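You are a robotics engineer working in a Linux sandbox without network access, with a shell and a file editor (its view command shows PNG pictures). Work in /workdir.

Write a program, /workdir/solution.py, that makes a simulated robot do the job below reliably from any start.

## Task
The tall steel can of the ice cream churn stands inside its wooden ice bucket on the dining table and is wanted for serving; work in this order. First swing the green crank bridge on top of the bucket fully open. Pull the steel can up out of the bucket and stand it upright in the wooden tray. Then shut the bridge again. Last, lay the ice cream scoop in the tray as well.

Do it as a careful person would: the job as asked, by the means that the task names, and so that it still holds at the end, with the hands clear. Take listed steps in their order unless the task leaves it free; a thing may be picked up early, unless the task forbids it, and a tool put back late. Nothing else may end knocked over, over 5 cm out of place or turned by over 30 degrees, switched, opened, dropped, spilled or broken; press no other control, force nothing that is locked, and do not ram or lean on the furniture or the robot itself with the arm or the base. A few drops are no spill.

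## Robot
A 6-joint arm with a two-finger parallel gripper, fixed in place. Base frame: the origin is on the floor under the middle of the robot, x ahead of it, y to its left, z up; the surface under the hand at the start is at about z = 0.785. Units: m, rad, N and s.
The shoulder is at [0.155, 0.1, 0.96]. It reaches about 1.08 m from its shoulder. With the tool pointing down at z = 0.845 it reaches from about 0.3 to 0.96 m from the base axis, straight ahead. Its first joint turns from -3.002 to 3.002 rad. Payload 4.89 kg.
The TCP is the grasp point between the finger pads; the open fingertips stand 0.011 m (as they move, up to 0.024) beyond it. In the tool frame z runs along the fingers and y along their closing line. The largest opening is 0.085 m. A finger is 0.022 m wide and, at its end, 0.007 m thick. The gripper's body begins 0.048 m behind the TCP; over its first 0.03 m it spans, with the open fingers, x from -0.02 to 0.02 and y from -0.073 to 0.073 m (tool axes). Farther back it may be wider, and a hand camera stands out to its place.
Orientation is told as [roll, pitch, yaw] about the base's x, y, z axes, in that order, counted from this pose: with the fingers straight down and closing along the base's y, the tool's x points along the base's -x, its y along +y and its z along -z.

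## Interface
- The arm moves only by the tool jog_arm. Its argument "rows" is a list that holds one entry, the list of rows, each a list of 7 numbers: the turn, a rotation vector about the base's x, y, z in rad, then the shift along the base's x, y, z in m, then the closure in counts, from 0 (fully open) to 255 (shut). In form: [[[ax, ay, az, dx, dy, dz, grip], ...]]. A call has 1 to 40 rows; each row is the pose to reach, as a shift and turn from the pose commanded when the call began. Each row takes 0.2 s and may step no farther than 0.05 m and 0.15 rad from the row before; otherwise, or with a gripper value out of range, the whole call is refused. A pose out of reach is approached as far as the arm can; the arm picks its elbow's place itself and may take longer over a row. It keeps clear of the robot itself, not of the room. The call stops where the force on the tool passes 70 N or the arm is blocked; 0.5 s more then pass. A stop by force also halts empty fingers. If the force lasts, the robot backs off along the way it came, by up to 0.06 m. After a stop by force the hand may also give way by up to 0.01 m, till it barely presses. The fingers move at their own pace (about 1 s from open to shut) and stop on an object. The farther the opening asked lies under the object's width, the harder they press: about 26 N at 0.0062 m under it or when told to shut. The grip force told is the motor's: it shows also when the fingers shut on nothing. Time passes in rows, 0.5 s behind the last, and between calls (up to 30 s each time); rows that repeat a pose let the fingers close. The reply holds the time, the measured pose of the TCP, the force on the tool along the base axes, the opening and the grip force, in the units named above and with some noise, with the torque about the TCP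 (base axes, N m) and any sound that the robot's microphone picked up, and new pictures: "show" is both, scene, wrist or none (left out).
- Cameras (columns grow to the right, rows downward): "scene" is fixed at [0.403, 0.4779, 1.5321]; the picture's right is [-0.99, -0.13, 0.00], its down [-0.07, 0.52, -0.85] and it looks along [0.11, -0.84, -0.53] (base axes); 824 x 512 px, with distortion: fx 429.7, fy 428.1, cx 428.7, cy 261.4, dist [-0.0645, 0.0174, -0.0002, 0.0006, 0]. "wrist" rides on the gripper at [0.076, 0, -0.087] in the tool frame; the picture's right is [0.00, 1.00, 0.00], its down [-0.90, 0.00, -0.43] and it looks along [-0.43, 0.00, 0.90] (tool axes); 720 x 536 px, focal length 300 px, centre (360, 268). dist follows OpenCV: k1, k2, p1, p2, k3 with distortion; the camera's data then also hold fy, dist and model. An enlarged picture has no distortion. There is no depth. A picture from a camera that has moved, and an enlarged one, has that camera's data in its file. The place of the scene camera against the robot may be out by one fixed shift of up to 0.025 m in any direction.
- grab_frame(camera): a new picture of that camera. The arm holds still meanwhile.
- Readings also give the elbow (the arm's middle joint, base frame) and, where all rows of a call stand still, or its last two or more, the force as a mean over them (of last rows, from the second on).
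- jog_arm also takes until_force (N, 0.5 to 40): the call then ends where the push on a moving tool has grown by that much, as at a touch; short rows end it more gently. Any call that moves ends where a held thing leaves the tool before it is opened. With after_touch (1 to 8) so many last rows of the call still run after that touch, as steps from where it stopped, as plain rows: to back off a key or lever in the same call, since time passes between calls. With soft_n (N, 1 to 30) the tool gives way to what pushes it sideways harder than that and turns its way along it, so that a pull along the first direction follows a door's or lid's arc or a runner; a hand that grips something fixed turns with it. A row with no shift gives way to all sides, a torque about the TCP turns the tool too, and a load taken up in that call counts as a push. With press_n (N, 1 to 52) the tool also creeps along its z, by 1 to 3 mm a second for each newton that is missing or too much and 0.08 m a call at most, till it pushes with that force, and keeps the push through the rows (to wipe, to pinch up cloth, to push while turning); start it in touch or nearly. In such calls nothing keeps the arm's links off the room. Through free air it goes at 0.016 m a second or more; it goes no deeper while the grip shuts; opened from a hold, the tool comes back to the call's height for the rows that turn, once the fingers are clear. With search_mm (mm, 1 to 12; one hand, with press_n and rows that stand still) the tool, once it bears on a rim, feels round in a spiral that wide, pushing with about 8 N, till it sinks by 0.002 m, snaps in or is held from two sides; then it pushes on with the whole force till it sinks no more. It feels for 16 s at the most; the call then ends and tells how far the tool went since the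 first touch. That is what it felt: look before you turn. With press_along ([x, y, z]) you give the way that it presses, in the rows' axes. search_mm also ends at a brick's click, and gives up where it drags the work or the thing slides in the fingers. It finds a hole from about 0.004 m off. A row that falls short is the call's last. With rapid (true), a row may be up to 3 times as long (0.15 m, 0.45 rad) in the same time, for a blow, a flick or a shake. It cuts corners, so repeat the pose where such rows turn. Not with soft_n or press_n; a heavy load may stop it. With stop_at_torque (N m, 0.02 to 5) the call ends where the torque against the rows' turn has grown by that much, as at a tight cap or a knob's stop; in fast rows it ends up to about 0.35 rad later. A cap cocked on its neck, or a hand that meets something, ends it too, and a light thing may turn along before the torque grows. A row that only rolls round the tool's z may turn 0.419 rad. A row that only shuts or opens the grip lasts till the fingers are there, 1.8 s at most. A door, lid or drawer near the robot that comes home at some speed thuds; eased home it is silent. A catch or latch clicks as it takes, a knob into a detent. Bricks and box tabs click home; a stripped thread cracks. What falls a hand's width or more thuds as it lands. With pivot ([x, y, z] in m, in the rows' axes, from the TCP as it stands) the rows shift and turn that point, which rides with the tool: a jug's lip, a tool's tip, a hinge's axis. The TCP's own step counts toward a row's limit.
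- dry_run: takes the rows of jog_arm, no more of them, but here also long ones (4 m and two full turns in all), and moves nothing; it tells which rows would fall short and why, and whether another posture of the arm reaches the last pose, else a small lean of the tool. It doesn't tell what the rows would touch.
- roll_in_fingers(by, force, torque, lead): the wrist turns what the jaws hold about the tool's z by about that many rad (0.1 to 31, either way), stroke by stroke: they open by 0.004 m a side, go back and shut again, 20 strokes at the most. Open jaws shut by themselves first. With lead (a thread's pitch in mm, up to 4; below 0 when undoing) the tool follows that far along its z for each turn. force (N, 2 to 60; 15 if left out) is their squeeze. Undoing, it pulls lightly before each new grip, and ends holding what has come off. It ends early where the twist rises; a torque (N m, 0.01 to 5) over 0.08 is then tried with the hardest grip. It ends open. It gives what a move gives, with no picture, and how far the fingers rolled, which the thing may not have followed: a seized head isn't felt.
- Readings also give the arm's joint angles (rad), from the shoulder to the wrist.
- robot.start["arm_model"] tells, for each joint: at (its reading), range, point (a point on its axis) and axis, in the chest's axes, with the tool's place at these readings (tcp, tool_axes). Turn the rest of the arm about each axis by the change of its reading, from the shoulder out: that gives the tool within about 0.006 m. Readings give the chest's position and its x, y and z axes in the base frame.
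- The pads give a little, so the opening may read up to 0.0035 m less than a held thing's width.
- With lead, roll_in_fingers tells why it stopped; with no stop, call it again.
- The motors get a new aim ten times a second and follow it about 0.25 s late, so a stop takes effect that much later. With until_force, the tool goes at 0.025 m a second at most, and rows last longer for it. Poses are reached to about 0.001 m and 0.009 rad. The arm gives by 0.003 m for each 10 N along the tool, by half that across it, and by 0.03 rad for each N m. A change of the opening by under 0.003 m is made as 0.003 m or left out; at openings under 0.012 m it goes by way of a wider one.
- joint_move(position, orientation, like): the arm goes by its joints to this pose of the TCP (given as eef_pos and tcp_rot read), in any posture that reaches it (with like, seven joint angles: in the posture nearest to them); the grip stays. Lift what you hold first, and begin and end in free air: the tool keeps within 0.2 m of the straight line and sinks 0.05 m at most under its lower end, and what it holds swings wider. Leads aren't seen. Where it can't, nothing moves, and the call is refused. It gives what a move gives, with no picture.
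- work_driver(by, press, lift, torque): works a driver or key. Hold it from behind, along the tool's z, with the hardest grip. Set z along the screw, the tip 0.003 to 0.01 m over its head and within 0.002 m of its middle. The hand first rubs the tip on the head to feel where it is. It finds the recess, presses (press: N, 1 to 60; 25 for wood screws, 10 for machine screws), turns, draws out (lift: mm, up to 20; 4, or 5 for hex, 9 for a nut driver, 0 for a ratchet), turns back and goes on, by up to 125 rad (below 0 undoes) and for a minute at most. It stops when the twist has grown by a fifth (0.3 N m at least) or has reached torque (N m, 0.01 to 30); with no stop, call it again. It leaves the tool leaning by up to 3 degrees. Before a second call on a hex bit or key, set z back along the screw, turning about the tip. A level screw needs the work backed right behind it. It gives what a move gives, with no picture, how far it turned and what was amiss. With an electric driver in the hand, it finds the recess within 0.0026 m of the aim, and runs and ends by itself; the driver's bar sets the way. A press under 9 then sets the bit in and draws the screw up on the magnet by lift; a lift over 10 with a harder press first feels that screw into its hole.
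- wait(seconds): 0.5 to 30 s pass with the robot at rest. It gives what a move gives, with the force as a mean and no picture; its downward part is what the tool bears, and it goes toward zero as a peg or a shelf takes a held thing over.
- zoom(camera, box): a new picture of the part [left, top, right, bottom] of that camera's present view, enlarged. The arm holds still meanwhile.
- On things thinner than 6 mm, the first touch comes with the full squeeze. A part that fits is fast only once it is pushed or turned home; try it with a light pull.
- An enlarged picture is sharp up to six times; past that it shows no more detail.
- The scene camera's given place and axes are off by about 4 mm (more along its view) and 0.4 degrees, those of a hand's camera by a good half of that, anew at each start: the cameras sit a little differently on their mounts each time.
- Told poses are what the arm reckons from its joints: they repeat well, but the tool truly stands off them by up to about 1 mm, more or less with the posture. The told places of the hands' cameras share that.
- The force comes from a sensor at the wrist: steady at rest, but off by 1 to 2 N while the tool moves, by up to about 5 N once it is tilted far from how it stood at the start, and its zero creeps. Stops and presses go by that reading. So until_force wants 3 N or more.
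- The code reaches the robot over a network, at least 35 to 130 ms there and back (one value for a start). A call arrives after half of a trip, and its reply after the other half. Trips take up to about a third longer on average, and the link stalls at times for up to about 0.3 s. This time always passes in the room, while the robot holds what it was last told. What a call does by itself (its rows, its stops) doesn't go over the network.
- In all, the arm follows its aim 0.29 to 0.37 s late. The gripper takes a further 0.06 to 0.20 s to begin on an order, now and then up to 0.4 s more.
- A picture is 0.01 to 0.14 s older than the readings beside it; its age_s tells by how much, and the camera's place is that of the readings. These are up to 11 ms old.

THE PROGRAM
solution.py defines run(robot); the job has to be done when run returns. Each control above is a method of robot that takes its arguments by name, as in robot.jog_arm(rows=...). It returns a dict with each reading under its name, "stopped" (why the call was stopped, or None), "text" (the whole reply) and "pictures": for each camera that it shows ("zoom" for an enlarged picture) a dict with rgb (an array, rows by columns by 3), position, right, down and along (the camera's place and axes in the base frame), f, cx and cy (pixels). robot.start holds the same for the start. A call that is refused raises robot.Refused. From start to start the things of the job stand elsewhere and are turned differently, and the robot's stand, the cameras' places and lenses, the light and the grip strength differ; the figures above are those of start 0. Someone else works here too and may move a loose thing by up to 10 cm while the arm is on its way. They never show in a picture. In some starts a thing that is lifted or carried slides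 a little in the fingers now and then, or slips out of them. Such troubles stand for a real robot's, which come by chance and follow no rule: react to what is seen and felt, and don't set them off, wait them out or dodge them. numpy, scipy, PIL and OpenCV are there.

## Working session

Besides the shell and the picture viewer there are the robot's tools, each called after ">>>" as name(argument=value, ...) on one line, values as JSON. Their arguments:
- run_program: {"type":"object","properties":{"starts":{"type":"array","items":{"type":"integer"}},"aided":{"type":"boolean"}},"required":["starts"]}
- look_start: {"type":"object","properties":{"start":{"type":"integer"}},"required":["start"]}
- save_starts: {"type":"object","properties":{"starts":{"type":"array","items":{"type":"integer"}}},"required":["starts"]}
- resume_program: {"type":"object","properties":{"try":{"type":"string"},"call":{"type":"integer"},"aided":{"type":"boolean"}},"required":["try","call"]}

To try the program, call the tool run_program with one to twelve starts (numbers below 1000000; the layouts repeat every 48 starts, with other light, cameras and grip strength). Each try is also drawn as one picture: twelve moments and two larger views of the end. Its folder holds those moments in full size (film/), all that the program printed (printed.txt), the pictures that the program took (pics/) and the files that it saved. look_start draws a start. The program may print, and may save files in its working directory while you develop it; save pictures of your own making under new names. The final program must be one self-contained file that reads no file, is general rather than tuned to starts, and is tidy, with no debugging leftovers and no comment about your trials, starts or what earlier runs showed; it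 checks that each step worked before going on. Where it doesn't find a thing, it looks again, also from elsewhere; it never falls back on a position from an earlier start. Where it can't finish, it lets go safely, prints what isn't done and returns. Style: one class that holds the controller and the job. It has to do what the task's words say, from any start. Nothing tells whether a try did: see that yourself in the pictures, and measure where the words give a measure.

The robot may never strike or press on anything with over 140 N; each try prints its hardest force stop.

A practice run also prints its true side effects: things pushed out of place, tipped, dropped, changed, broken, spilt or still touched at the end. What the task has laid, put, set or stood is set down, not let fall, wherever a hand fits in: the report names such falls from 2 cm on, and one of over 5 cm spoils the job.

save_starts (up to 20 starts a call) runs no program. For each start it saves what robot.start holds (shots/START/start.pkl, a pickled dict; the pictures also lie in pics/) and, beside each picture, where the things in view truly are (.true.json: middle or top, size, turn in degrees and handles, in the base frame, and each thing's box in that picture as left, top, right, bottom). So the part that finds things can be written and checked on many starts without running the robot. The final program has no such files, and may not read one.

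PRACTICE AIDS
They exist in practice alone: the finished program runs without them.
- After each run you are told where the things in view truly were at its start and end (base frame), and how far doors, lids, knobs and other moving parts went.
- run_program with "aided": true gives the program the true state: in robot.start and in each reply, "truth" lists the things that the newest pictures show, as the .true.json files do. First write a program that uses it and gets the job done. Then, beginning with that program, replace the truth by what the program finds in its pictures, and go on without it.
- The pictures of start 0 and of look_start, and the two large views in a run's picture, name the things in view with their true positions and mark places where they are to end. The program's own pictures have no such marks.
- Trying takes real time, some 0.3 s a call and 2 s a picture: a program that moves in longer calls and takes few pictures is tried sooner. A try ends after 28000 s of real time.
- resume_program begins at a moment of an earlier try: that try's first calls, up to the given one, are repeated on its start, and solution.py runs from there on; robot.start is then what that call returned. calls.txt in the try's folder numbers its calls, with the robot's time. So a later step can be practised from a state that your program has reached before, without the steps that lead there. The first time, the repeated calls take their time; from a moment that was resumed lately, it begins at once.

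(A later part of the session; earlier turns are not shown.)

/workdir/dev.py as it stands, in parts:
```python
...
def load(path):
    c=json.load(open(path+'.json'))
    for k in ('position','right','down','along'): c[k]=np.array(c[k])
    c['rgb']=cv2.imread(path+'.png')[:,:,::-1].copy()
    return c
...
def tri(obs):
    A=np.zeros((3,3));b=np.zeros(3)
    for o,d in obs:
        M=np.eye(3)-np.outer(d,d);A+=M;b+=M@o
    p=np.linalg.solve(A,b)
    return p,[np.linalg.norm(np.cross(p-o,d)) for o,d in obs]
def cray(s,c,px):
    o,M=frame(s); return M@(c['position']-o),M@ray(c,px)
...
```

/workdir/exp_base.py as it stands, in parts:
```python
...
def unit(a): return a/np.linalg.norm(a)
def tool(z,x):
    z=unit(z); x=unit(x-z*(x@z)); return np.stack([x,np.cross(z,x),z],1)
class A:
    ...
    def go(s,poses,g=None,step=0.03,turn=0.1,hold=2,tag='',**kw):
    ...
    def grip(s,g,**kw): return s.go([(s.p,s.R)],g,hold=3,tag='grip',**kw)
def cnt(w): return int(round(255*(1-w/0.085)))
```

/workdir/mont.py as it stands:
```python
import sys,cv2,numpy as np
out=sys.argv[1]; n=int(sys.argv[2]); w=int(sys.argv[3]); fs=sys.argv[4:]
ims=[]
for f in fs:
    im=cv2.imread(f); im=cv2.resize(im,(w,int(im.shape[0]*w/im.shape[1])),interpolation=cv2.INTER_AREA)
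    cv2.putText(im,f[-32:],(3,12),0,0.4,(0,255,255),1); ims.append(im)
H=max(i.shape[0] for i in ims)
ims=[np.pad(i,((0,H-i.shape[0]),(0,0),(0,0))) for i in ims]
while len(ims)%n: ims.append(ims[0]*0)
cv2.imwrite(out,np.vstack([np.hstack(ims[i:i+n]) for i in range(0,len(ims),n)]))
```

```bash
cd /workdir; cat exp_base.py > solution.py; cat >> solution.py <<'E'
def run(robot):
    T={t['name']:t for t in robot.start['truth']}
    a=A(robot); rad=np.radians
    def look(names=('churn can','churn dasher')):
        for t in a.r.get('truth',[]): T[t['name']]=t
        print('   TRUE',[(t['name'][6:],t.get('pivot',t.get('centre',t.get('top'))),t.get('now',t.get('tilt')),t.get('yaw')) for t in a.r.get('truth',[]) if t['name'] in names])
    b=T['churn bridge']; pv=np.array(b['pivot']); v=unit(np.array(b['axis'])); u=np.cross(Z,v)
    c=pv+0.14*u
    def lean(al): return tool(-np.cos(al)*Z-np.sin(al)*u,np.sin(al)*Z-np.cos(al)*u)
    def hold(th,phi,r=0.285,h=0.003,back=0):
        th=rad(th); R=lean(rad(phi)-th)
        return pv+r*(np.cos(th)*u+np.sin(th)*Z)+h*(np.cos(th)*Z-np.sin(th)*u)-back*R[:,2],R
    def stroke(d0,d,phi,h):
        a.go([hold(t,phi,h=h) for t in np.linspace(d0,d,int(abs(d-d0)/3)+2)[1:]],tag=str(d))
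    a.go([(c+0.25*Z+0.2*u,lean(0.5)),hold(0,60,back=0.07)],cnt(0.06))
    a.go([hold(0,60)],step=0.01)
    a.grip(255)
    stroke(0,72,60,0.003)
    a.grip(cnt(0.06))
    a.go([hold(72,115,h=0)])
    a.grip(255)
    stroke(72,105.5,115,0)
    a.grip(cnt(0.06))
    a.go([(a.p+0.04*Z+0.06*u,a.R)])
    a.go([(c+0.2*Z+0.05*u,lean(0.44)),(c+0.08*Z+0.03*u,lean(0.44))],cnt(0.02),show='wrist'); look()
    for gam,r,dz in ((0,0.049,0),(15,0.049,0),(30,0.049,0),(30,0.049,-0.003),(40,0.049,-0.003)):
        can=np.array(T['churn can']['centre']); can[2]=0.959
        print('== gamma',gam,r,dz)
        R=lean(rad(gam)); p=can-r*v+dz*Z+0.008*np.sin(rad(gam))*u
        a.go([(p+0.06*Z,R)])
        a.go([(p,R)],step=0.008,show='wrist'); look()
        a.go([(p+0.002*v,R)],255,hold=4,show='wrist'); look()
        a.go([(p+0.002*v+0.1*Z,R)],step=0.02)
        a.go([(p+0.002*v+0.1*Z+0.03*u,R),(p+0.002*v+0.1*Z,R),(p+0.002*v+0.01*Z,R)],show='wrist'); look()
        a.go([(p+0.002*v-0.01*Z,R)],step=0.003,until_force=4)
        a.go([(a.p-0.002*v,R)],cnt(0.02),hold=4,show='wrist'); look()
        a.go([(a.p+0.06*Z,R)],step=0.01,show='wrist'); look()
    # tray
    tr=np.array(T['wooden tray']['top']); p=tr-0.1*v+0.09*u; p[2]=0.835
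    a.go([(c+0.2*Z+0.05*u,lean(0.2)),(p+0.2*Z+0.1*u,lean(0.1)),(p,lean(0.1))],255,show='wrist'); look(('wooden tray',))
    a.go([(p+0.04*u,a.R)],step=0.003,until_force=15,show='wrist'); look(('wooden tray',))
    a.go([(p,a.R),(p+0.2*Z+0.1*u,a.R)],0,show='wrist'); look(('wooden tray',))
    sc=T['ice cream scoop']; s=np.array(sc['centre']); y=rad(sc['yaw']); d=np.array([np.cos(y),np.sin(y),0]); w=np.cross(Z,d)
    if w@u<0: w=-w
    al=rad(70); R=tool(-np.cos(al)*Z-np.sin(al)*w,Z)
    a.go([(s+0.25*Z+0.1*w,tool(-Z,-w)),(s+0.03*Z+0.1*w,R)],show='both')
    robot.zoom(camera='wrist',box=[180,130,540,400])
E
```

```text
(no output)
```

>>> run_program(starts=[44], aided=true)

```text
start 44: the program ran to its end; ended at 137 s after 56 calls; force stops 0; side effects: none; picture: runs/009_start44/film.png
truly, at the start (base frame, m): churn bridge middle [0.43, -0.249, 0.998], turned to -0.0 degrees (shut 0.0, open 105.0); churn can middle [0.43, -0.25, 0.876], turned 180.0 degrees; wooden tray top [0.79, -0.45, 0.794], turned 180.0 degrees; ice cream scoop middle [0.717, -0.102, 0.798], turned 168.0 degrees; churn crank middle [0.43, -0.194, 1.076], turned to 0.0 degrees (shut 0.0, open 360.0)
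truly, at the end (base frame, m): churn bridge middle [0.431, -0.432, 1.128], turned to 105.0 degrees (shut 0.0, open 105.0); wooden tray top [0.788, -0.438, 0.794], turned 178.0 degrees; ice cream scoop middle [0.717, -0.102, 0.798], turned 168.0 degrees; drinking glass middle [0.95, 0.13, 0.83], turned 35.0 degrees; clay water jug middle [0.47, 0.07, 0.87], turned -90.0 degrees; ice cream churn middle [0.43, -0.255, 0.885], turned -180.0 degrees; wooden tray middle [0.788, -0.438, 0.805], turned 178.0 degrees
truly, parts that move: churn bridge turns from 0 (shut) to 105 (open) degrees: -0 at the start, -0 to 105 on the way, 105 at the end; churn crank turns from 0 (shut) to 360 (open) degrees: 0 at the start, 0 to 0 on the way, 0 at the end; churn dasher turns from 0 (shut) to 360 (open) degrees: 0 at the start, 0 to 0.8 on the way, 0.8 at the end
.984], 0.7, None)]
 t 107.6 err [0.     0.0007 0.0001] F [-1.3, 0.85, -1.53] T [-0.26, -0.01, 0.07] w 0.0079 20.8 None []
   TRUE [('can', [0.438, -0.296, 0.877], 0, -175.0), ('dasher', [0.438, -0.296, 0.984], 0.8, None)]
 t 109.9 err [-0.0001  0.0003 -0.0001] F [-1.7, 0.18, -4.84] T [-0.24, -0.12, 0.14] w 0.0079 20.2 None []
 t 112.6 err [-0.0007  0.0011  0.0002] F [-1.3, -0.17, -4.9] T [-0.19, -0.04, 0.07] w 0.0079 20.9 None []
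   TRUE [('can', [0.438, -0.296, 0.887], 1, -175.0), ('dasher', [0.437, -0.295, 0.995], 0.8, None)]
 t 114.3 err [0.0001 0.0001 0.0104] F [-1.4, 0.4, -4.5] T [-0.26, -0.05, 0.08] w 0.0079 20.5 stopped in row 6: the force on the tool changed by as much as was asked; the commanded pose now lies on the row's line, as far along as the tool got []
time_s: 114.3
eef_pos: [0.3921, -0.2918, 0.9564]
tcp_rot: [-0.005, 0.7, 1.569]
contact_force: [-1.4, 0.4, -4.5]
ft_torque: [-0.26, -0.05, 0.08]
gripper_width: 0.0079
grasp_force: 20.5
joint angles: [-0.773, -0.03, 0.0, 2.452, 2.955, 2.047, -2.477]
elbow: [0.056, 0.014, 1.385]
joints allow a turn about the tool's z of: [5.411, -0.524]
chest position: [-0.0001, -0.0002, 0.96]
chest axes: [[1.0, 0.0, 0.0], [0.0, 1.0, 0.0], [0.0, 0.0, 1.0]]
stopped in row 6: the force on the tool changed by as much as was asked; the commanded pose now lies on the row's line, as far along as the tool got
 t 116.0 err [ 0.0007  0.0006 -0.0003] F [-1.31, -0.05, -2.43] T [-0.27, -0.19, 0.08] w 0.0196 0.0 None []
   TRUE [('can', [0.439, -0.296, 0.876], 0, -176.0), ('dasher', [0.439, -0.296, 0.984], 0.8, None)]
 t 118.3 err [-0.0003  0.0005  0.    ] F [-1.21, 0.13, -2.24] T [-0.25, -0.19, 0.08] w 0.0196 0.0 None []
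   TRUE [('can', [0.439, -0.296, 0.876], 0, -176.0), ('dasher', [0.439, -0.296, 0.984], 0.8, None)]
 t 124.6 err [ 0.0003  0.0005 -0.0005] F [-0.26, -0.65, -0.25] T [0.09, -0.08, 0.01] w 0.0 17.2 None []
   TRUE [(' tray', [0.79, -0.45, 0.794], None, 180.0), (' tray', [0.79, -0.45, 0.805], 0, 180.0)]
 t 128.6 err [0.0001 0.0003 0.    ] F [-0.13, -1.92, -0.07] T [0.03, -0.04, 0.0] w 0.0 16.9 None []
   TRUE [(' tray', [0.788, -0.438, 0.794], None, 178.0), (' tray', [0.788, -0.438, 0.805], 0, 178.0)]
 t 131.7 err [-0.0004  0.0005 -0.0007] F [-0.9, -0.01, -0.17] T [0.0, -0.11, -0.01] w 0.0852 0.0 None []
   TRUE [(' tray', [0.788, -0.438, 0.794], None, 178.0), (' tray', [0.788, -0.438, 0.805], 0, 178.0)]
 t 137.2 err [ 0.0003  0.0004 -0.0002] F [-1.12, -0.82, -3.17] T [-0.54, -0.02, 0.06] w 0.0852 0.0 None []
```

```bash
cd /workdir; grep -e TRUE -e '==' -e 'w 0.00[4-9]' runs/009_start44/printed.txt | sed -e 's/err.*F/F/' -e 's/T \[.*\] w/w/'| cut -c1-120 | head -70; P=runs/009_start44/pics; python3 mont.py m1.png 2 720 $(ls $P/*zoom.png) $(ls $P/*scene.png | tail -1)
```

```text
   TRUE [('can', [0.43, -0.25, 0.876], 0, -180.0), ('dasher', [0.43, -0.25, 0.984], 0.0, None)]
== gamma 0 0.049 0
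   TRUE [('can', [0.43, -0.25, 0.876], 0, -180.0), ('dasher', [0.43, -0.25, 0.984], 0.0, None)]
 t 41.2 F [-0.47, -0.64, 0.4] w 0.006 20.3 None []
   TRUE [('can', [0.43, -0.25, 0.877], 0, -179.0), ('dasher', [0.43, -0.25, 0.984], -0.0, None)]
 t 43.3 F [-0.09, 0.11, -2.57] w 0.006 20.7 None []
 t 45.8 F [0.55, -0.7, -3.31] w 0.006 20.2 None []
   TRUE [('can', [0.429, -0.249, 0.886], 1, -179.0), ('dasher', [0.431, -0.249, 0.994], -0.0, None)]
 t 47.6 F [0.3, -0.5, -2.0] w 0.006 20.3 stopped in row 6: the force on the tool changed by as much as was asked; the co
   TRUE [('can', [0.43, -0.249, 0.876], 0, -179.0), ('dasher', [0.43, -0.249, 0.984], -0.0, None)]
   TRUE [('can', [0.43, -0.249, 0.876], 0, -179.0), ('dasher', [0.43, -0.249, 0.984], -0.0, None)]
== gamma 15 0.049 0
   TRUE [('can', [0.43, -0.249, 0.876], 0, -179.0), ('dasher', [0.43, -0.249, 0.984], -0.0, None)]
 t 57.7 F [-0.88, -0.77, -0.45] w 0.0065 21.2 None []
   TRUE [('can', [0.43, -0.25, 0.877], 0, 180.0), ('dasher', [0.43, -0.25, 0.984], 0.1, None)]
 t 59.8 F [-0.92, -0.14, -3.5] w 0.0065 20.8 None []
 t 62.3 F [-0.12, -0.26, -3.57] w 0.0065 20.7 None []
   TRUE [('can', [0.43, -0.25, 0.887], 0, 180.0), ('dasher', [0.43, -0.25, 0.994], 0.1, None)]
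 t 64.0 F [-0.7, -0.5, -3.6] w 0.0065 20.9 stopped in row 6: the force on the tool changed by as much as was asked; the 
   TRUE [('can', [0.43, -0.25, 0.876], 0, 180.0), ('dasher', [0.43, -0.25, 0.984], 0.1, None)]
   TRUE [('can', [0.43, -0.25, 0.876], 0, 180.0), ('dasher', [0.43, -0.25, 0.984], 0.1, None)]
== gamma 30 0.049 0
   TRUE [('can', [0.438, -0.296, 0.876], 0, -176.0), ('dasher', [0.438, -0.296, 0.984], 0.6, None)]
   TRUE [('can', [0.438, -0.296, 0.876], 0, -176.0), ('dasher', [0.438, -0.296, 0.984], 0.6, None)]
   TRUE [('can', [0.438, -0.296, 0.876], 0, -176.0), ('dasher', [0.438, -0.296, 0.984], 0.6, None)]
   TRUE [('can', [0.438, -0.296, 0.876], 0, -176.0), ('dasher', [0.438, -0.296, 0.984], 0.6, None)]
   TRUE [('can', [0.438, -0.296, 0.876], 0, -176.0), ('dasher', [0.438, -0.296, 0.984], 0.6, None)]
== gamma 30 0.049 -0.003
   TRUE [('can', [0.438, -0.296, 0.876], 0, -176.0), ('dasher', [0.438, -0.296, 0.984], 0.6, None)]
 t 91.2 F [-1.47, 0.22, -1.29] w 0.0072 21.2 None []
   TRUE [('can', [0.438, -0.296, 0.877], 0, -177.0), ('dasher', [0.437, -0.296, 0.984], 0.7, None)]
 t 93.5 F [-1.33, 0.21, -4.25] w 0.0072 20.7 None []
 t 95.8 F [-0.84, 0.0, -4.5] w 0.0072 21.0 None []
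   TRUE [('can', [0.438, -0.297, 0.887], 0, -177.0), ('dasher', [0.438, -0.297, 0.994], 0.7, None)]
 t 97.5 F [-1.4, 0.5, -3.7] w 0.0072 20.6 stopped in row 6: the force on the tool changed by as much as was asked; the c
   TRUE [('can', [0.439, -0.297, 0.876], 0, -176.0), ('dasher', [0.439, -0.297, 0.984], 0.7, None)]
   TRUE [('can', [0.439, -0.297, 0.876], 0, -176.0), ('dasher', [0.439, -0.297, 0.984], 0.7, None)]
== gamma 40 0.049 -0.003
   TRUE [('can', [0.439, -0.297, 0.876], 0, -176.0), ('dasher', [0.439, -0.297, 0.984], 0.7, None)]
 t 107.6 F [-1.3, 0.85, -1.53] w 0.0079 20.8 None []
   TRUE [('can', [0.438, -0.296, 0.877], 0, -175.0), ('dasher', [0.438, -0.296, 0.984], 0.8, None)]
 t 109.9 F [-1.7, 0.18, -4.84] w 0.0079 20.2 None []
 t 112.6 F [-1.3, -0.17, -4.9] w 0.0079 20.9 None []
   TRUE [('can', [0.438, -0.296, 0.887], 1, -175.0), ('dasher', [0.437, -0.295, 0.995], 0.8, None)]
 t 114.3 F [-1.4, 0.4, -4.5] w 0.0079 20.5 stopped in row 6: the force on the tool changed by as much as was asked; the 
   TRUE [('can', [0.439, -0.296, 0.876], 0, -176.0), ('dasher', [0.439, -0.296, 0.984], 0.8, None)]
   TRUE [('can', [0.439, -0.296, 0.876], 0, -176.0), ('dasher', [0.439, -0.296, 0.984], 0.8, None)]
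   TRUE [(' tray', [0.79, -0.45, 0.794], None, 180.0), (' tray', [0.79, -0.45, 0.805], 0, 180.0)]
   TRUE [(' tray', [0.788, -0.438, 0.794], None, 178.0), (' tray', [0.788, -0.438, 0.805], 0, 178.0)]
   TRUE [(' tray', [0.788, -0.438, 0.794], None, 178.0), (' tray', [0.788, -0.438, 0.805], 0, 178.0)]
```

View /workdir/m1.png

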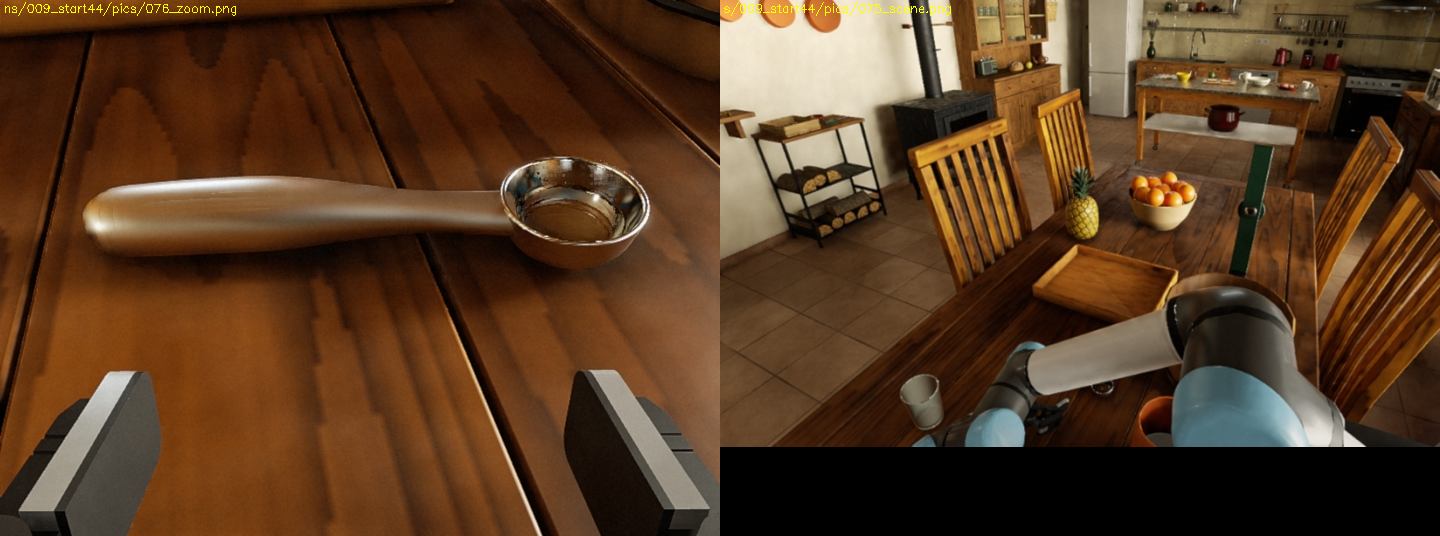

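```bash
cd /workdir; grep -A7 'gamma 30 0.049 0' runs/009_start44/printed.txt | cut -c1-160; cat runs/009_start44/calls.txt | sed -n 24,30p; ls runs/009_start44/pics/*wrist.png | xargs -n1 basename | tr '\n' ' '; python3 mont.py m1.png 3 560 $(ls runs/009_start44/pics/*wrist.png | sed -n 12,14p)
```

```text
== gamma 30 0.049 0
 t 69.7 err [0.0006 0.0007 0.0003] F [-1.01, 0.08, -1.21] T [-0.18, -0.14, 0.01] w 0.0199 0.1 None []
 t 72.4 err [0.0007 0.0006 0.0001] F [-0.57, 0.09, -1.39] T [-0.14, -0.09, 0.01] w 0.0199 0.1 None []
   TRUE [('can', [0.438, -0.296, 0.876], 0, -176.0), ('dasher', [0.438, -0.296, 0.984], 0.6, None)]
 t 74.1 err [0.001  0.0004 0.    ] F [-0.95, 0.16, -1.5] T [-0.17, -0.13, 0.04] w 0.0 16.5 None []
   TRUE [('can', [0.438, -0.296, 0.876], 0, -176.0), ('dasher', [0.438, -0.296, 0.984], 0.6, None)]
 t 76.2 err [0.0009 0.0007 0.0001] F [-1.25, 0.09, -1.84] T [-0.2, -0.16, 0.04] w 0.0 16.1 None []
 t 78.7 err [0.0004 0.0009 0.0001] F [-1.26, -0.03, -1.91] T [-0.14, -0.14, 0.05] w 0.0 16.1 None []
24 62.3 s jog_arm
25 64.0 s jog_arm
26 65.7 s jog_arm
27 68.0 s jog_arm
28 69.7 s jog_arm
29 72.4 s jog_arm
30 74.1 s jog_arm
000_wrist.png 015_wrist.png 018_wrist.png 019_wrist.png 022_wrist.png 025_wrist.png 026_wrist.png 029_wrist.png 030_wrist.png 033_wrist.png 035_wrist.png 037_wrist.png 039_wrist.png 041_wrist.png 043_wrist.png 046_wrist.png 047_wrist.png 050_wrist.png 051_wrist.png 054_wrist.png 057_wrist.png 058_wrist.png 061_wrist.png 062_wrist.png 065_wrist.png 067_wrist.png 069_wrist.png 070_wrist.png 072_wrist.png 073_wrist.png 075_wrist.png 
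```

View /workdir/m1.png

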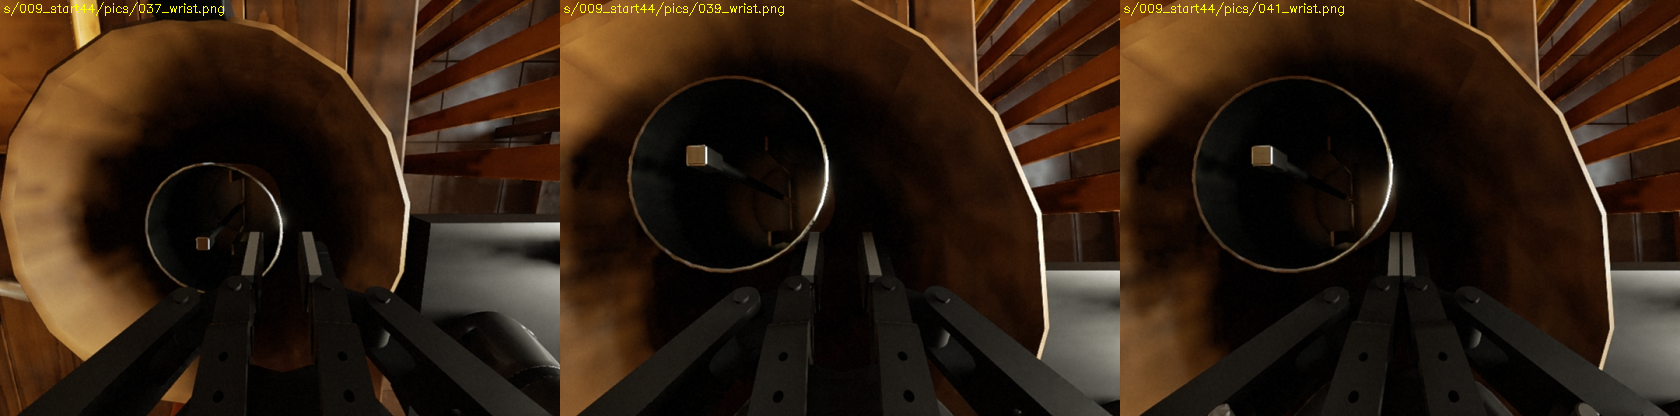

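```bash
cd /workdir; python3 - <<'E'
from dev import *
from scipy.spatial.transform import Rotation as Rot
np.set_printoptions(precision=4,suppress=True,linewidth=200)
for s in list(range(0,48,4))+[48,49,59]:
    d=pickle.load(open(f'shots/{s}/start.pkl','rb')); w=d['pictures']['wrist']; sc=d['pictures']['scene']
    R=Rot.from_euler('xyz',d['tcp_rot']).as_matrix()@np.diag([-1,1,-1.])
    print(s,R.T@(w['position']-d['eef_pos']),R.T@w['along'],w['f'],w['cx'],w['cy'],w['rgb'].shape,'dist' in w,'|',sc['f'],sc['rgb'].shape,sc.get('model'),sc.get('dist'))
print({pickle.load(open(f'shots/{s}/start.pkl','rb'))['pictures']['scene'].get('model') for s in range(48)})
P='runs/005_start0/pics/'
z=load(P+'005_zoom'); b=load(P+'008_wrist')
print('blade top',tri([cray(0,z,(443,137)),cray(0,b,(200+(1090-720)/2,100+345/2))]))
print('blade top',tri([cray(0,z,(268,137)),cray(0,b,(200+(985-720)/2,100+345/2))]))
E
python3 mont.py m2.png 8 230 $(for i in $(seq 0 47); do echo shots/$i/pics/000_wrist.png; done)
```

```text
0 [ 0.0747  0.0006 -0.0867] [-0.4294  0.0011  0.9031] 300.2 360.0 268.0 (536, 720, 3) False | 429.7 (512, 824, 3) radial [-0.0645  0.0174 -0.0002  0.0006  0.    ]
4 [ 0.0745 -0.0009 -0.0867] [-0.4306  0.0003  0.9025] 300.2 360.0 268.0 (536, 720, 3) False | 303.2 (512, 824, 3) radial [-0.0645  0.0174 -0.0002  0.0006  0.    ]
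8 [ 0.0762  0.0011 -0.0867] [-0.4315  0.0009  0.9021] 300.2 360.0 268.0 (536, 720, 3) False | 316.8 (512, 824, 3) radial [-0.0645  0.0174 -0.0002  0.0006  0.    ]
12 [ 0.0751  0.0007 -0.0869] [-0.4305 -0.0013  0.9025] 300.2 360.0 268.0 (536, 720, 3) False | 402.0 (512, 824, 3) radial [-0.0645  0.0174 -0.0002  0.0006  0.    ]
16 [ 0.0751  0.0007 -0.087 ] [-0.4309  0.0004  0.9024] 300.2 360.0 268.0 (536, 720, 3) False | 344.5 (512, 824, 3) radial [-0.0645  0.0174 -0.0002  0.0006  0.    ]
20 [ 0.0763  0.0008 -0.087 ] [-0.4296  0.      0.903 ] 300.2 360.0 268.0 (536, 720, 3) False | 407.1 (512, 824, 3) radial [-0.0645  0.0174 -0.0002  0.0006  0.    ]
24 [ 0.0753 -0.0014 -0.0868] [-0.4303 -0.0012  0.9027] 300.2 360.0 268.0 (536, 720, 3) False | 365.9 (512, 824, 3) radial [-0.0645  0.0174 -0.0002  0.0006  0.    ]
28 [ 0.077  -0.0007 -0.0868] [-0.4307 -0.0019  0.9025] 300.2 360.0 268.0 (536, 720, 3) False | 366.6 (512, 824, 3) radial [-0.0645  0.0174 -0.0002  0.0006  0.    ]
32 [ 0.0748 -0.0008 -0.0866] [-0.4285 -0.0001  0.9036] 300.2 360.0 268.0 (536, 720, 3) False | 387.4 (512, 824, 3) radial [-0.0645  0.0174 -0.0002  0.0006  0.    ]
36 [ 0.0751  0.0005 -0.0866] [-0.4305 -0.0006  0.9025] 300.2 360.0 268.0 (536, 720, 3) False | 351.2 (512, 824, 3) radial [-0.0645  0.0174 -0.0002  0.0006  0.    ]
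40 [ 0.0759  0.001  -0.0871] [-0.4293 -0.0004  0.9032] 300.2 360.0 268.0 (536, 720, 3) False | 457.0 (512, 824, 3) radial [-0.0645  0.0174 -0.0002  0.0006  0.    ]
44 [ 0.0754 -0.001  -0.0869] [-0.4302  0.0023  0.9028] 300.2 360.0 268.0 (536, 720, 3) False | 464.3 (512, 824, 3) radial [-0.0645  0.0174 -0.0002  0.0006  0.    ]
48 [ 0.0767  0.0003 -0.0866] [-0.4316  0.0014  0.9021] 300.2 360.0 268.0 (536, 720, 3) False | 390.0 (512, 824, 3) radial [-0.0645  0.0174 -0.0002  0.0006  0.    ]
49 [ 0.0759  0.001  -0.0868] [-0.4284  0.0007  0.9037] 300.2 360.0 268.0 (536, 720, 3) False | 433.8 (512, 824, 3) radial [-0.0645  0.0174 -0.0002  0.0006  0.    ]
59 [ 0.0755  0.0011 -0.0866] [-0.431   0.0018  0.9024] 300.2 360.0 268.0 (536, 720, 3) False | 393.1 (512, 824, 3) radial [-0.0645  0.0174 -0.0002  0.0006  0.    ]
{'radial'}
blade top (array([-0.001 ,  0.0362,  0.895 ]), [np.float64(0.0007465068578066437), np.float64(0.000746506857806633)])
blade top (array([-0.0009, -0.0378,  0.8951]), [np.float64(0.00021429845777654933), np.float64(0.0002142984577765675)])
```

View /workdir/m2.png

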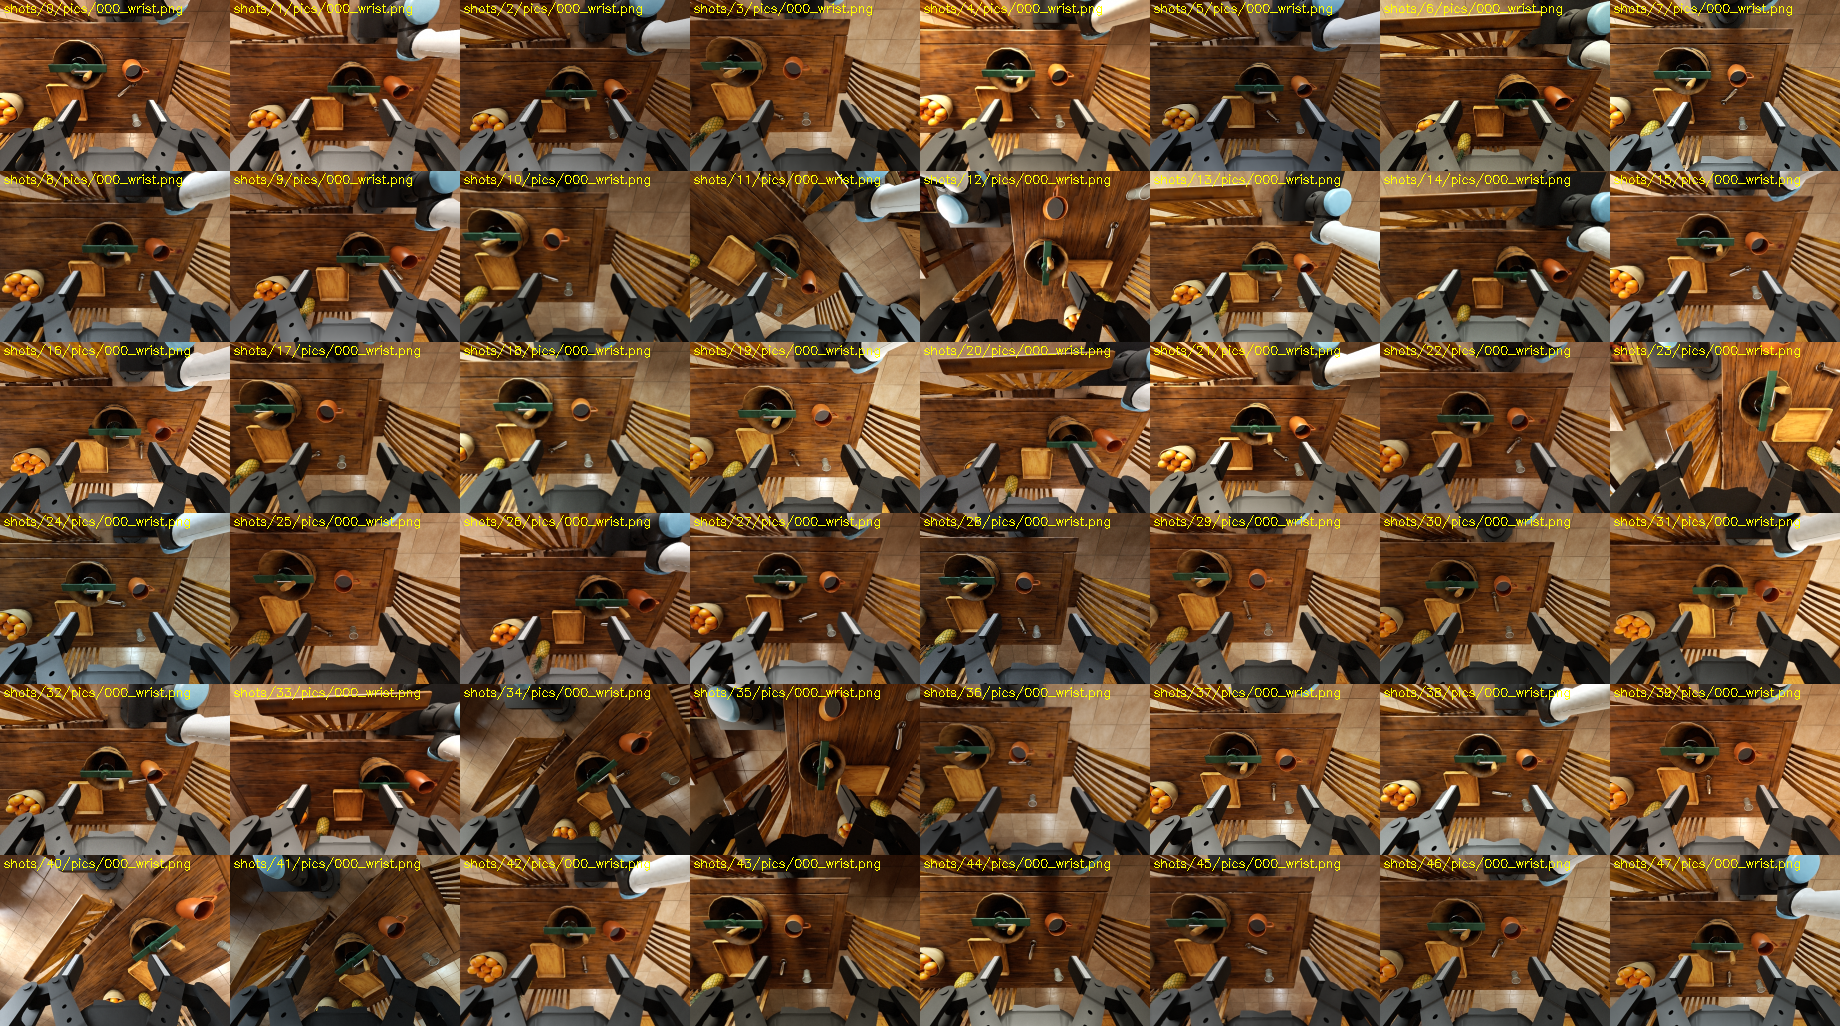

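```bash
cd /workdir; ls; cat dev.py; cat kin.py; cat exp_base.py
```

```text
dev.py
exp_base.py
feas.py
feas2.py
feas3.py
kin.py
m1.png
m2.png
mont.py
pics
runs
shots
solution.py
start0
tab.py
import json,pickle,numpy as np,cv2
def load(path):
    c=json.load(open(path+'.json'))
    for k in ('position','right','down','along'): c[k]=np.array(c[k])
    c['rgb']=cv2.imread(path+'.png')[:,:,::-1].copy()
    return c
def truth(s):
    T={}
    for c in ('scene','wrist'):
        for t in json.load(open(f'shots/{s%48}/pics/000_{c}.true.json'))['things']: T.setdefault(t['name'],t)
    return T
def frame(s):
    T=truth(s); b=T['churn bridge']
    h=np.array(b['handles'][0])-b['pivot']; a=np.round(np.arctan2(h[1],h[0])/(np.pi/4))*np.pi/4
    u=np.array([np.cos(a),np.sin(a),0]); v=np.array([u[1],-u[0],0])
    o=np.array(T['churn can']['centre'])*[1,1,0]
    return o,np.array([v,u,[0,0,1]])   # world = o + (v,u,z)@M
def proj(c,P):
    d=np.asarray(P)-c['position']; z=d@c['along']; x=d@c['right']/z; y=d@c['down']/z
    if 'dist' in c:
        k1,k2,p1,p2,k3=c['dist']; r=x*x+y*y; g=1+k1*r+k2*r*r+k3*r**3
        x,y=x*g+2*p1*x*y+p2*(r+2*x*x),y*g+p1*(r+2*y*y)+2*p2*x*y
    return np.stack([c['f']*x+c['cx'],c.get('fy',c['f'])*y+c['cy']],-1)
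def ray(c,px):
    x=(px[0]-c['cx'])/c['f']; y=(px[1]-c['cy'])/c.get('fy',c['f'])
    if 'dist' in c:
        x,y=cv2.undistortPoints(np.array([[[x,y]]],float),np.eye(3),np.array(c['dist'],float))[0,0]
    d=c['along']+x*c['right']+y*c['down']; return d/np.linalg.norm(d)
def tri(obs):
    A=np.zeros((3,3));b=np.zeros(3)
    for o,d in obs:
        M=np.eye(3)-np.outer(d,d);A+=M;b+=M@o
    p=np.linalg.solve(A,b)
    return p,[np.linalg.norm(np.cross(p-o,d)) for o,d in obs]
def cray(s,c,px):
    o,M=frame(s); return M@(c['position']-o),M@ray(c,px)
def rect(s,c,z,v0,v1,u0,u1,res,grid=0.05,gam=0.7):
    o,M=frame(s)
    vv,uu=np.meshgrid(np.arange(v0,v1,res),np.arange(u0,u1,res),indexing='ij')
    P=o+np.stack([vv,uu,vv*0+z],-1)@M
    q=proj(c,P).astype(np.float32)
    im=cv2.remap(c['rgb'][:,:,::-1],q[...,0],q[...,1],cv2.INTER_CUBIC)
    im=(255*(im/255.)**gam).astype(np.uint8)
    if grid:
        ov=im.copy()
        for u in np.arange(np.ceil(u0/grid),u1/grid)*grid:
            x=int(round((u-u0)/res)); cv2.line(ov,(x,0),(x,9999),(255,255,0),1); cv2.putText(im,'%.2f'%u,(x+2,12),0,0.4,(255,255,255));cv2.putText(ov,'%.2f'%u,(x+2,12),0,0.4,(255,255,255))
        for v in np.arange(np.ceil(v0/grid),v1/grid)*grid:
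            y=int(round((v-v0)/res)); cv2.line(ov,(0,y),(9999,y),(255,255,0),1); cv2.putText(im,'%.2f'%v,(2,y-2),0,0.4,(255,255,255));cv2.putText(ov,'%.2f'%v,(2,y-2),0,0.4,(255,255,255))
        im=cv2.addWeighted(im,0.65,ov,0.35,0)
    return im
import numpy as np
from scipy.spatial.transform import Rotation as Rot
Z=np.array([0,0,1.])
SH=np.array([0.06,0,0.96])
def unit(a): return a/np.linalg.norm(a,axis=-1,keepdims=True)
def posture(p,R):
    p=np.atleast_2d(p); R=np.broadcast_to(R,(len(p),3,3))
    x,y,z=R[:,:,0],R[:,:,1],R[:,:,2]
    w=p-0.242*z-SH
    q1=np.arctan2(w[:,1],w[:,0])-np.arcsin(np.clip(0.134/np.hypot(w[:,0],w[:,1]),-1,1))
    e=np.stack([np.cos(q1),np.sin(q1),0*q1],1); n=np.cross(Z,e)
    a=unit(np.cross(z,n)); b=w-0.1*a
    be,bz=(b*e).sum(1),b[:,2]; D=np.hypot(be,bz)
    q3=np.arccos(np.clip((D*D-0.425**2-0.392**2)/(2*0.425*0.392),-1,1))
    q2=np.arctan2(be,bz)-np.arctan2(0.392*np.sin(q3),0.425+0.392*np.cos(q3))
    q4=q2+q3+np.arctan2(a[:,2],(a*e).sum(1))
    q5=np.arccos((z*n).sum(1)); q6=np.arctan2((y*a).sum(1),-(x*a).sum(1))
    el=0.425*(np.sin(q2)[:,None]*e+np.cos(q2)[:,None]*Z)
    f=b-0.127*n
    caps={'upper':(0.138*n,el+0.138*n,0.056),'elbow':(el-0.01*n,el+0.16*n,0.062),'fore':(el+0.007*n,f,0.044),
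      'w1':(f-0.02*n,b,0.045),'w2':(b-0.03*a,w,0.045),'w3':(w-0.03*z,w+0.145*z,0.045)}
    caps={k:(v[0]+SH,v[1]+SH,v[2]) for k,v in caps.items()}
    caps['knuckle']=(p-0.066*z-0.052*y,p-0.066*z+0.052*y,0.022)
    caps['cam']=(p-0.10*z+0.04*x,p-0.098*z+0.08*x,0.03)
    return np.stack([q1,q2,q3,q4,q5,q6],1),0.817-D,caps
def seg(P,a,b):
    d=b-a; t=np.clip((P-a)@d/(d@d),0,1); return np.linalg.norm(P-a-t[...,None]*d,axis=-1)
def cyl(P,c,r,top):
    h=np.linalg.norm(P[...,:2]-c[:2],axis=-1)-r; v=P[...,2]-top
    return np.hypot(np.maximum(h,0),np.maximum(v,0))+np.minimum(np.maximum(h,v),0)
def obst(P,th,can=None):
    # churn frame (v,u,z)
    d=np.array([0,np.cos(th),np.sin(th)]); m=np.array([0,-np.sin(th),np.cos(th)]); pv=np.array([0,-0.14,0.993])
    o={'bucket':cyl(P,np.zeros(3),0.127,0.987),'bar':seg(P,pv,pv+0.268*d)-0.02,
       'crank':np.minimum(seg(P,pv+0.22*d+0.05*m,pv+0.22*d+0.135*m)-0.014,seg(P,pv+0.14*d+0.05*m,pv+0.22*d+0.05*m)-0.012),
       'hub':seg(P,pv+0.14*d,pv+0.14*d+0.01*m)-0.032,
       'jug':cyl(P,np.array([0.04,0.32]),0.062,0.96),'glass':cyl(P,np.array([0.5,0.39]),0.04,0.88),
       'chair':np.min([seg(P,np.array([v,-0.055,z]),np.array([v,-0.42,z])) for v,z in ((-0.385,1.18),(-0.36,1.12),(-0.33,1.05),(-0.3,0.98))],0)-0.025,
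       'table':np.where(P[...,0]>-0.22,P[...,2]-0.785,1)}
    if can is not None: o['can']=cyl(P,can,0.05,0.96)
    return o
def clear(caps,o,M,th,can=None,skip=()):
    res={}
    for k,(a,b,r) in caps.items():
        t=np.linspace(0,1,15)[None,:,None]
        P=(a[:,None]*(1-t)+b[:,None]*t-o)@M.T
        for n,d in obst(P,th,can).items():
            if (k,n) not in skip: res[k,n]=d.min(1)-r
    return res
def tool(z,x):
    z=unit(z); x=unit(x-z*(x@z)); return np.stack([x,np.cross(z,x),z],1)
import numpy as np, pickle
from scipy.spatial.transform import Rotation as Rot
R0=np.diag([-1.,1.,-1.]); Z=np.array([0,0,1.])
np.set_printoptions(precision=4,suppress=True,linewidth=200)
def unit(a): return a/np.linalg.norm(a)
def tool(z,x):
    z=unit(z); x=unit(x-z*(x@z)); return np.stack([x,np.cross(z,x),z],1)
class A:
    def __init__(s,robot):
        s.robot=robot; s.r=robot.start; s.sync(); s.g=0
    def sync(s):
        s.p=np.array(s.r['eef_pos']); s.R=Rot.from_euler('xyz',s.r['tcp_rot']).as_matrix()@R0
    def go(s,poses,g=None,step=0.03,turn=0.1,hold=2,tag='',**kw):
        if g is not None: s.g=g
        L=[];p0,Ra=s.p,s.R
        for p,R in poses:
            rv=Rot.from_matrix(R@Ra.T).as_rotvec(); d=p-p0
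            n=int(max(np.linalg.norm(rv)/turn,np.linalg.norm(d)/step))+1
            L+=[(p0+d*k/n,Rot.from_rotvec(rv*k/n).as_matrix()@Ra) for k in range(1,n+1)]
            p0,Ra=p,R
        L+=[L[-1]]*hold
        while L:
            c,L=L[:40],L[40:]
            rows=[[*Rot.from_matrix(R@s.R.T).as_rotvec(),*(p-s.p),s.g] for p,R in c]
            s.r=r=s.robot.jog_arm(rows=[rows],**kw)
            s.p,s.R=c[-1]
            print(tag,'t',r['time_s'],'err',np.array(r['eef_pos'])-s.p,'F',r.get('mean force',r['contact_force']),'T',r['ft_torque'],'w',r['gripper_width'],r['grasp_force'],r['stopped'],[l for l in r['text'].split('\n') if 'sound' in l or 'reach' in l or 'heard' in l])
            if r['stopped'] or 'out of reach' in r['text']:
                print(r['text']); s.sync(); break
        return s.r
    def grip(s,g,**kw): return s.go([(s.p,s.R)],g,hold=3,tag='grip',**kw)
def cnt(w): return int(round(255*(1-w/0.085)))
```

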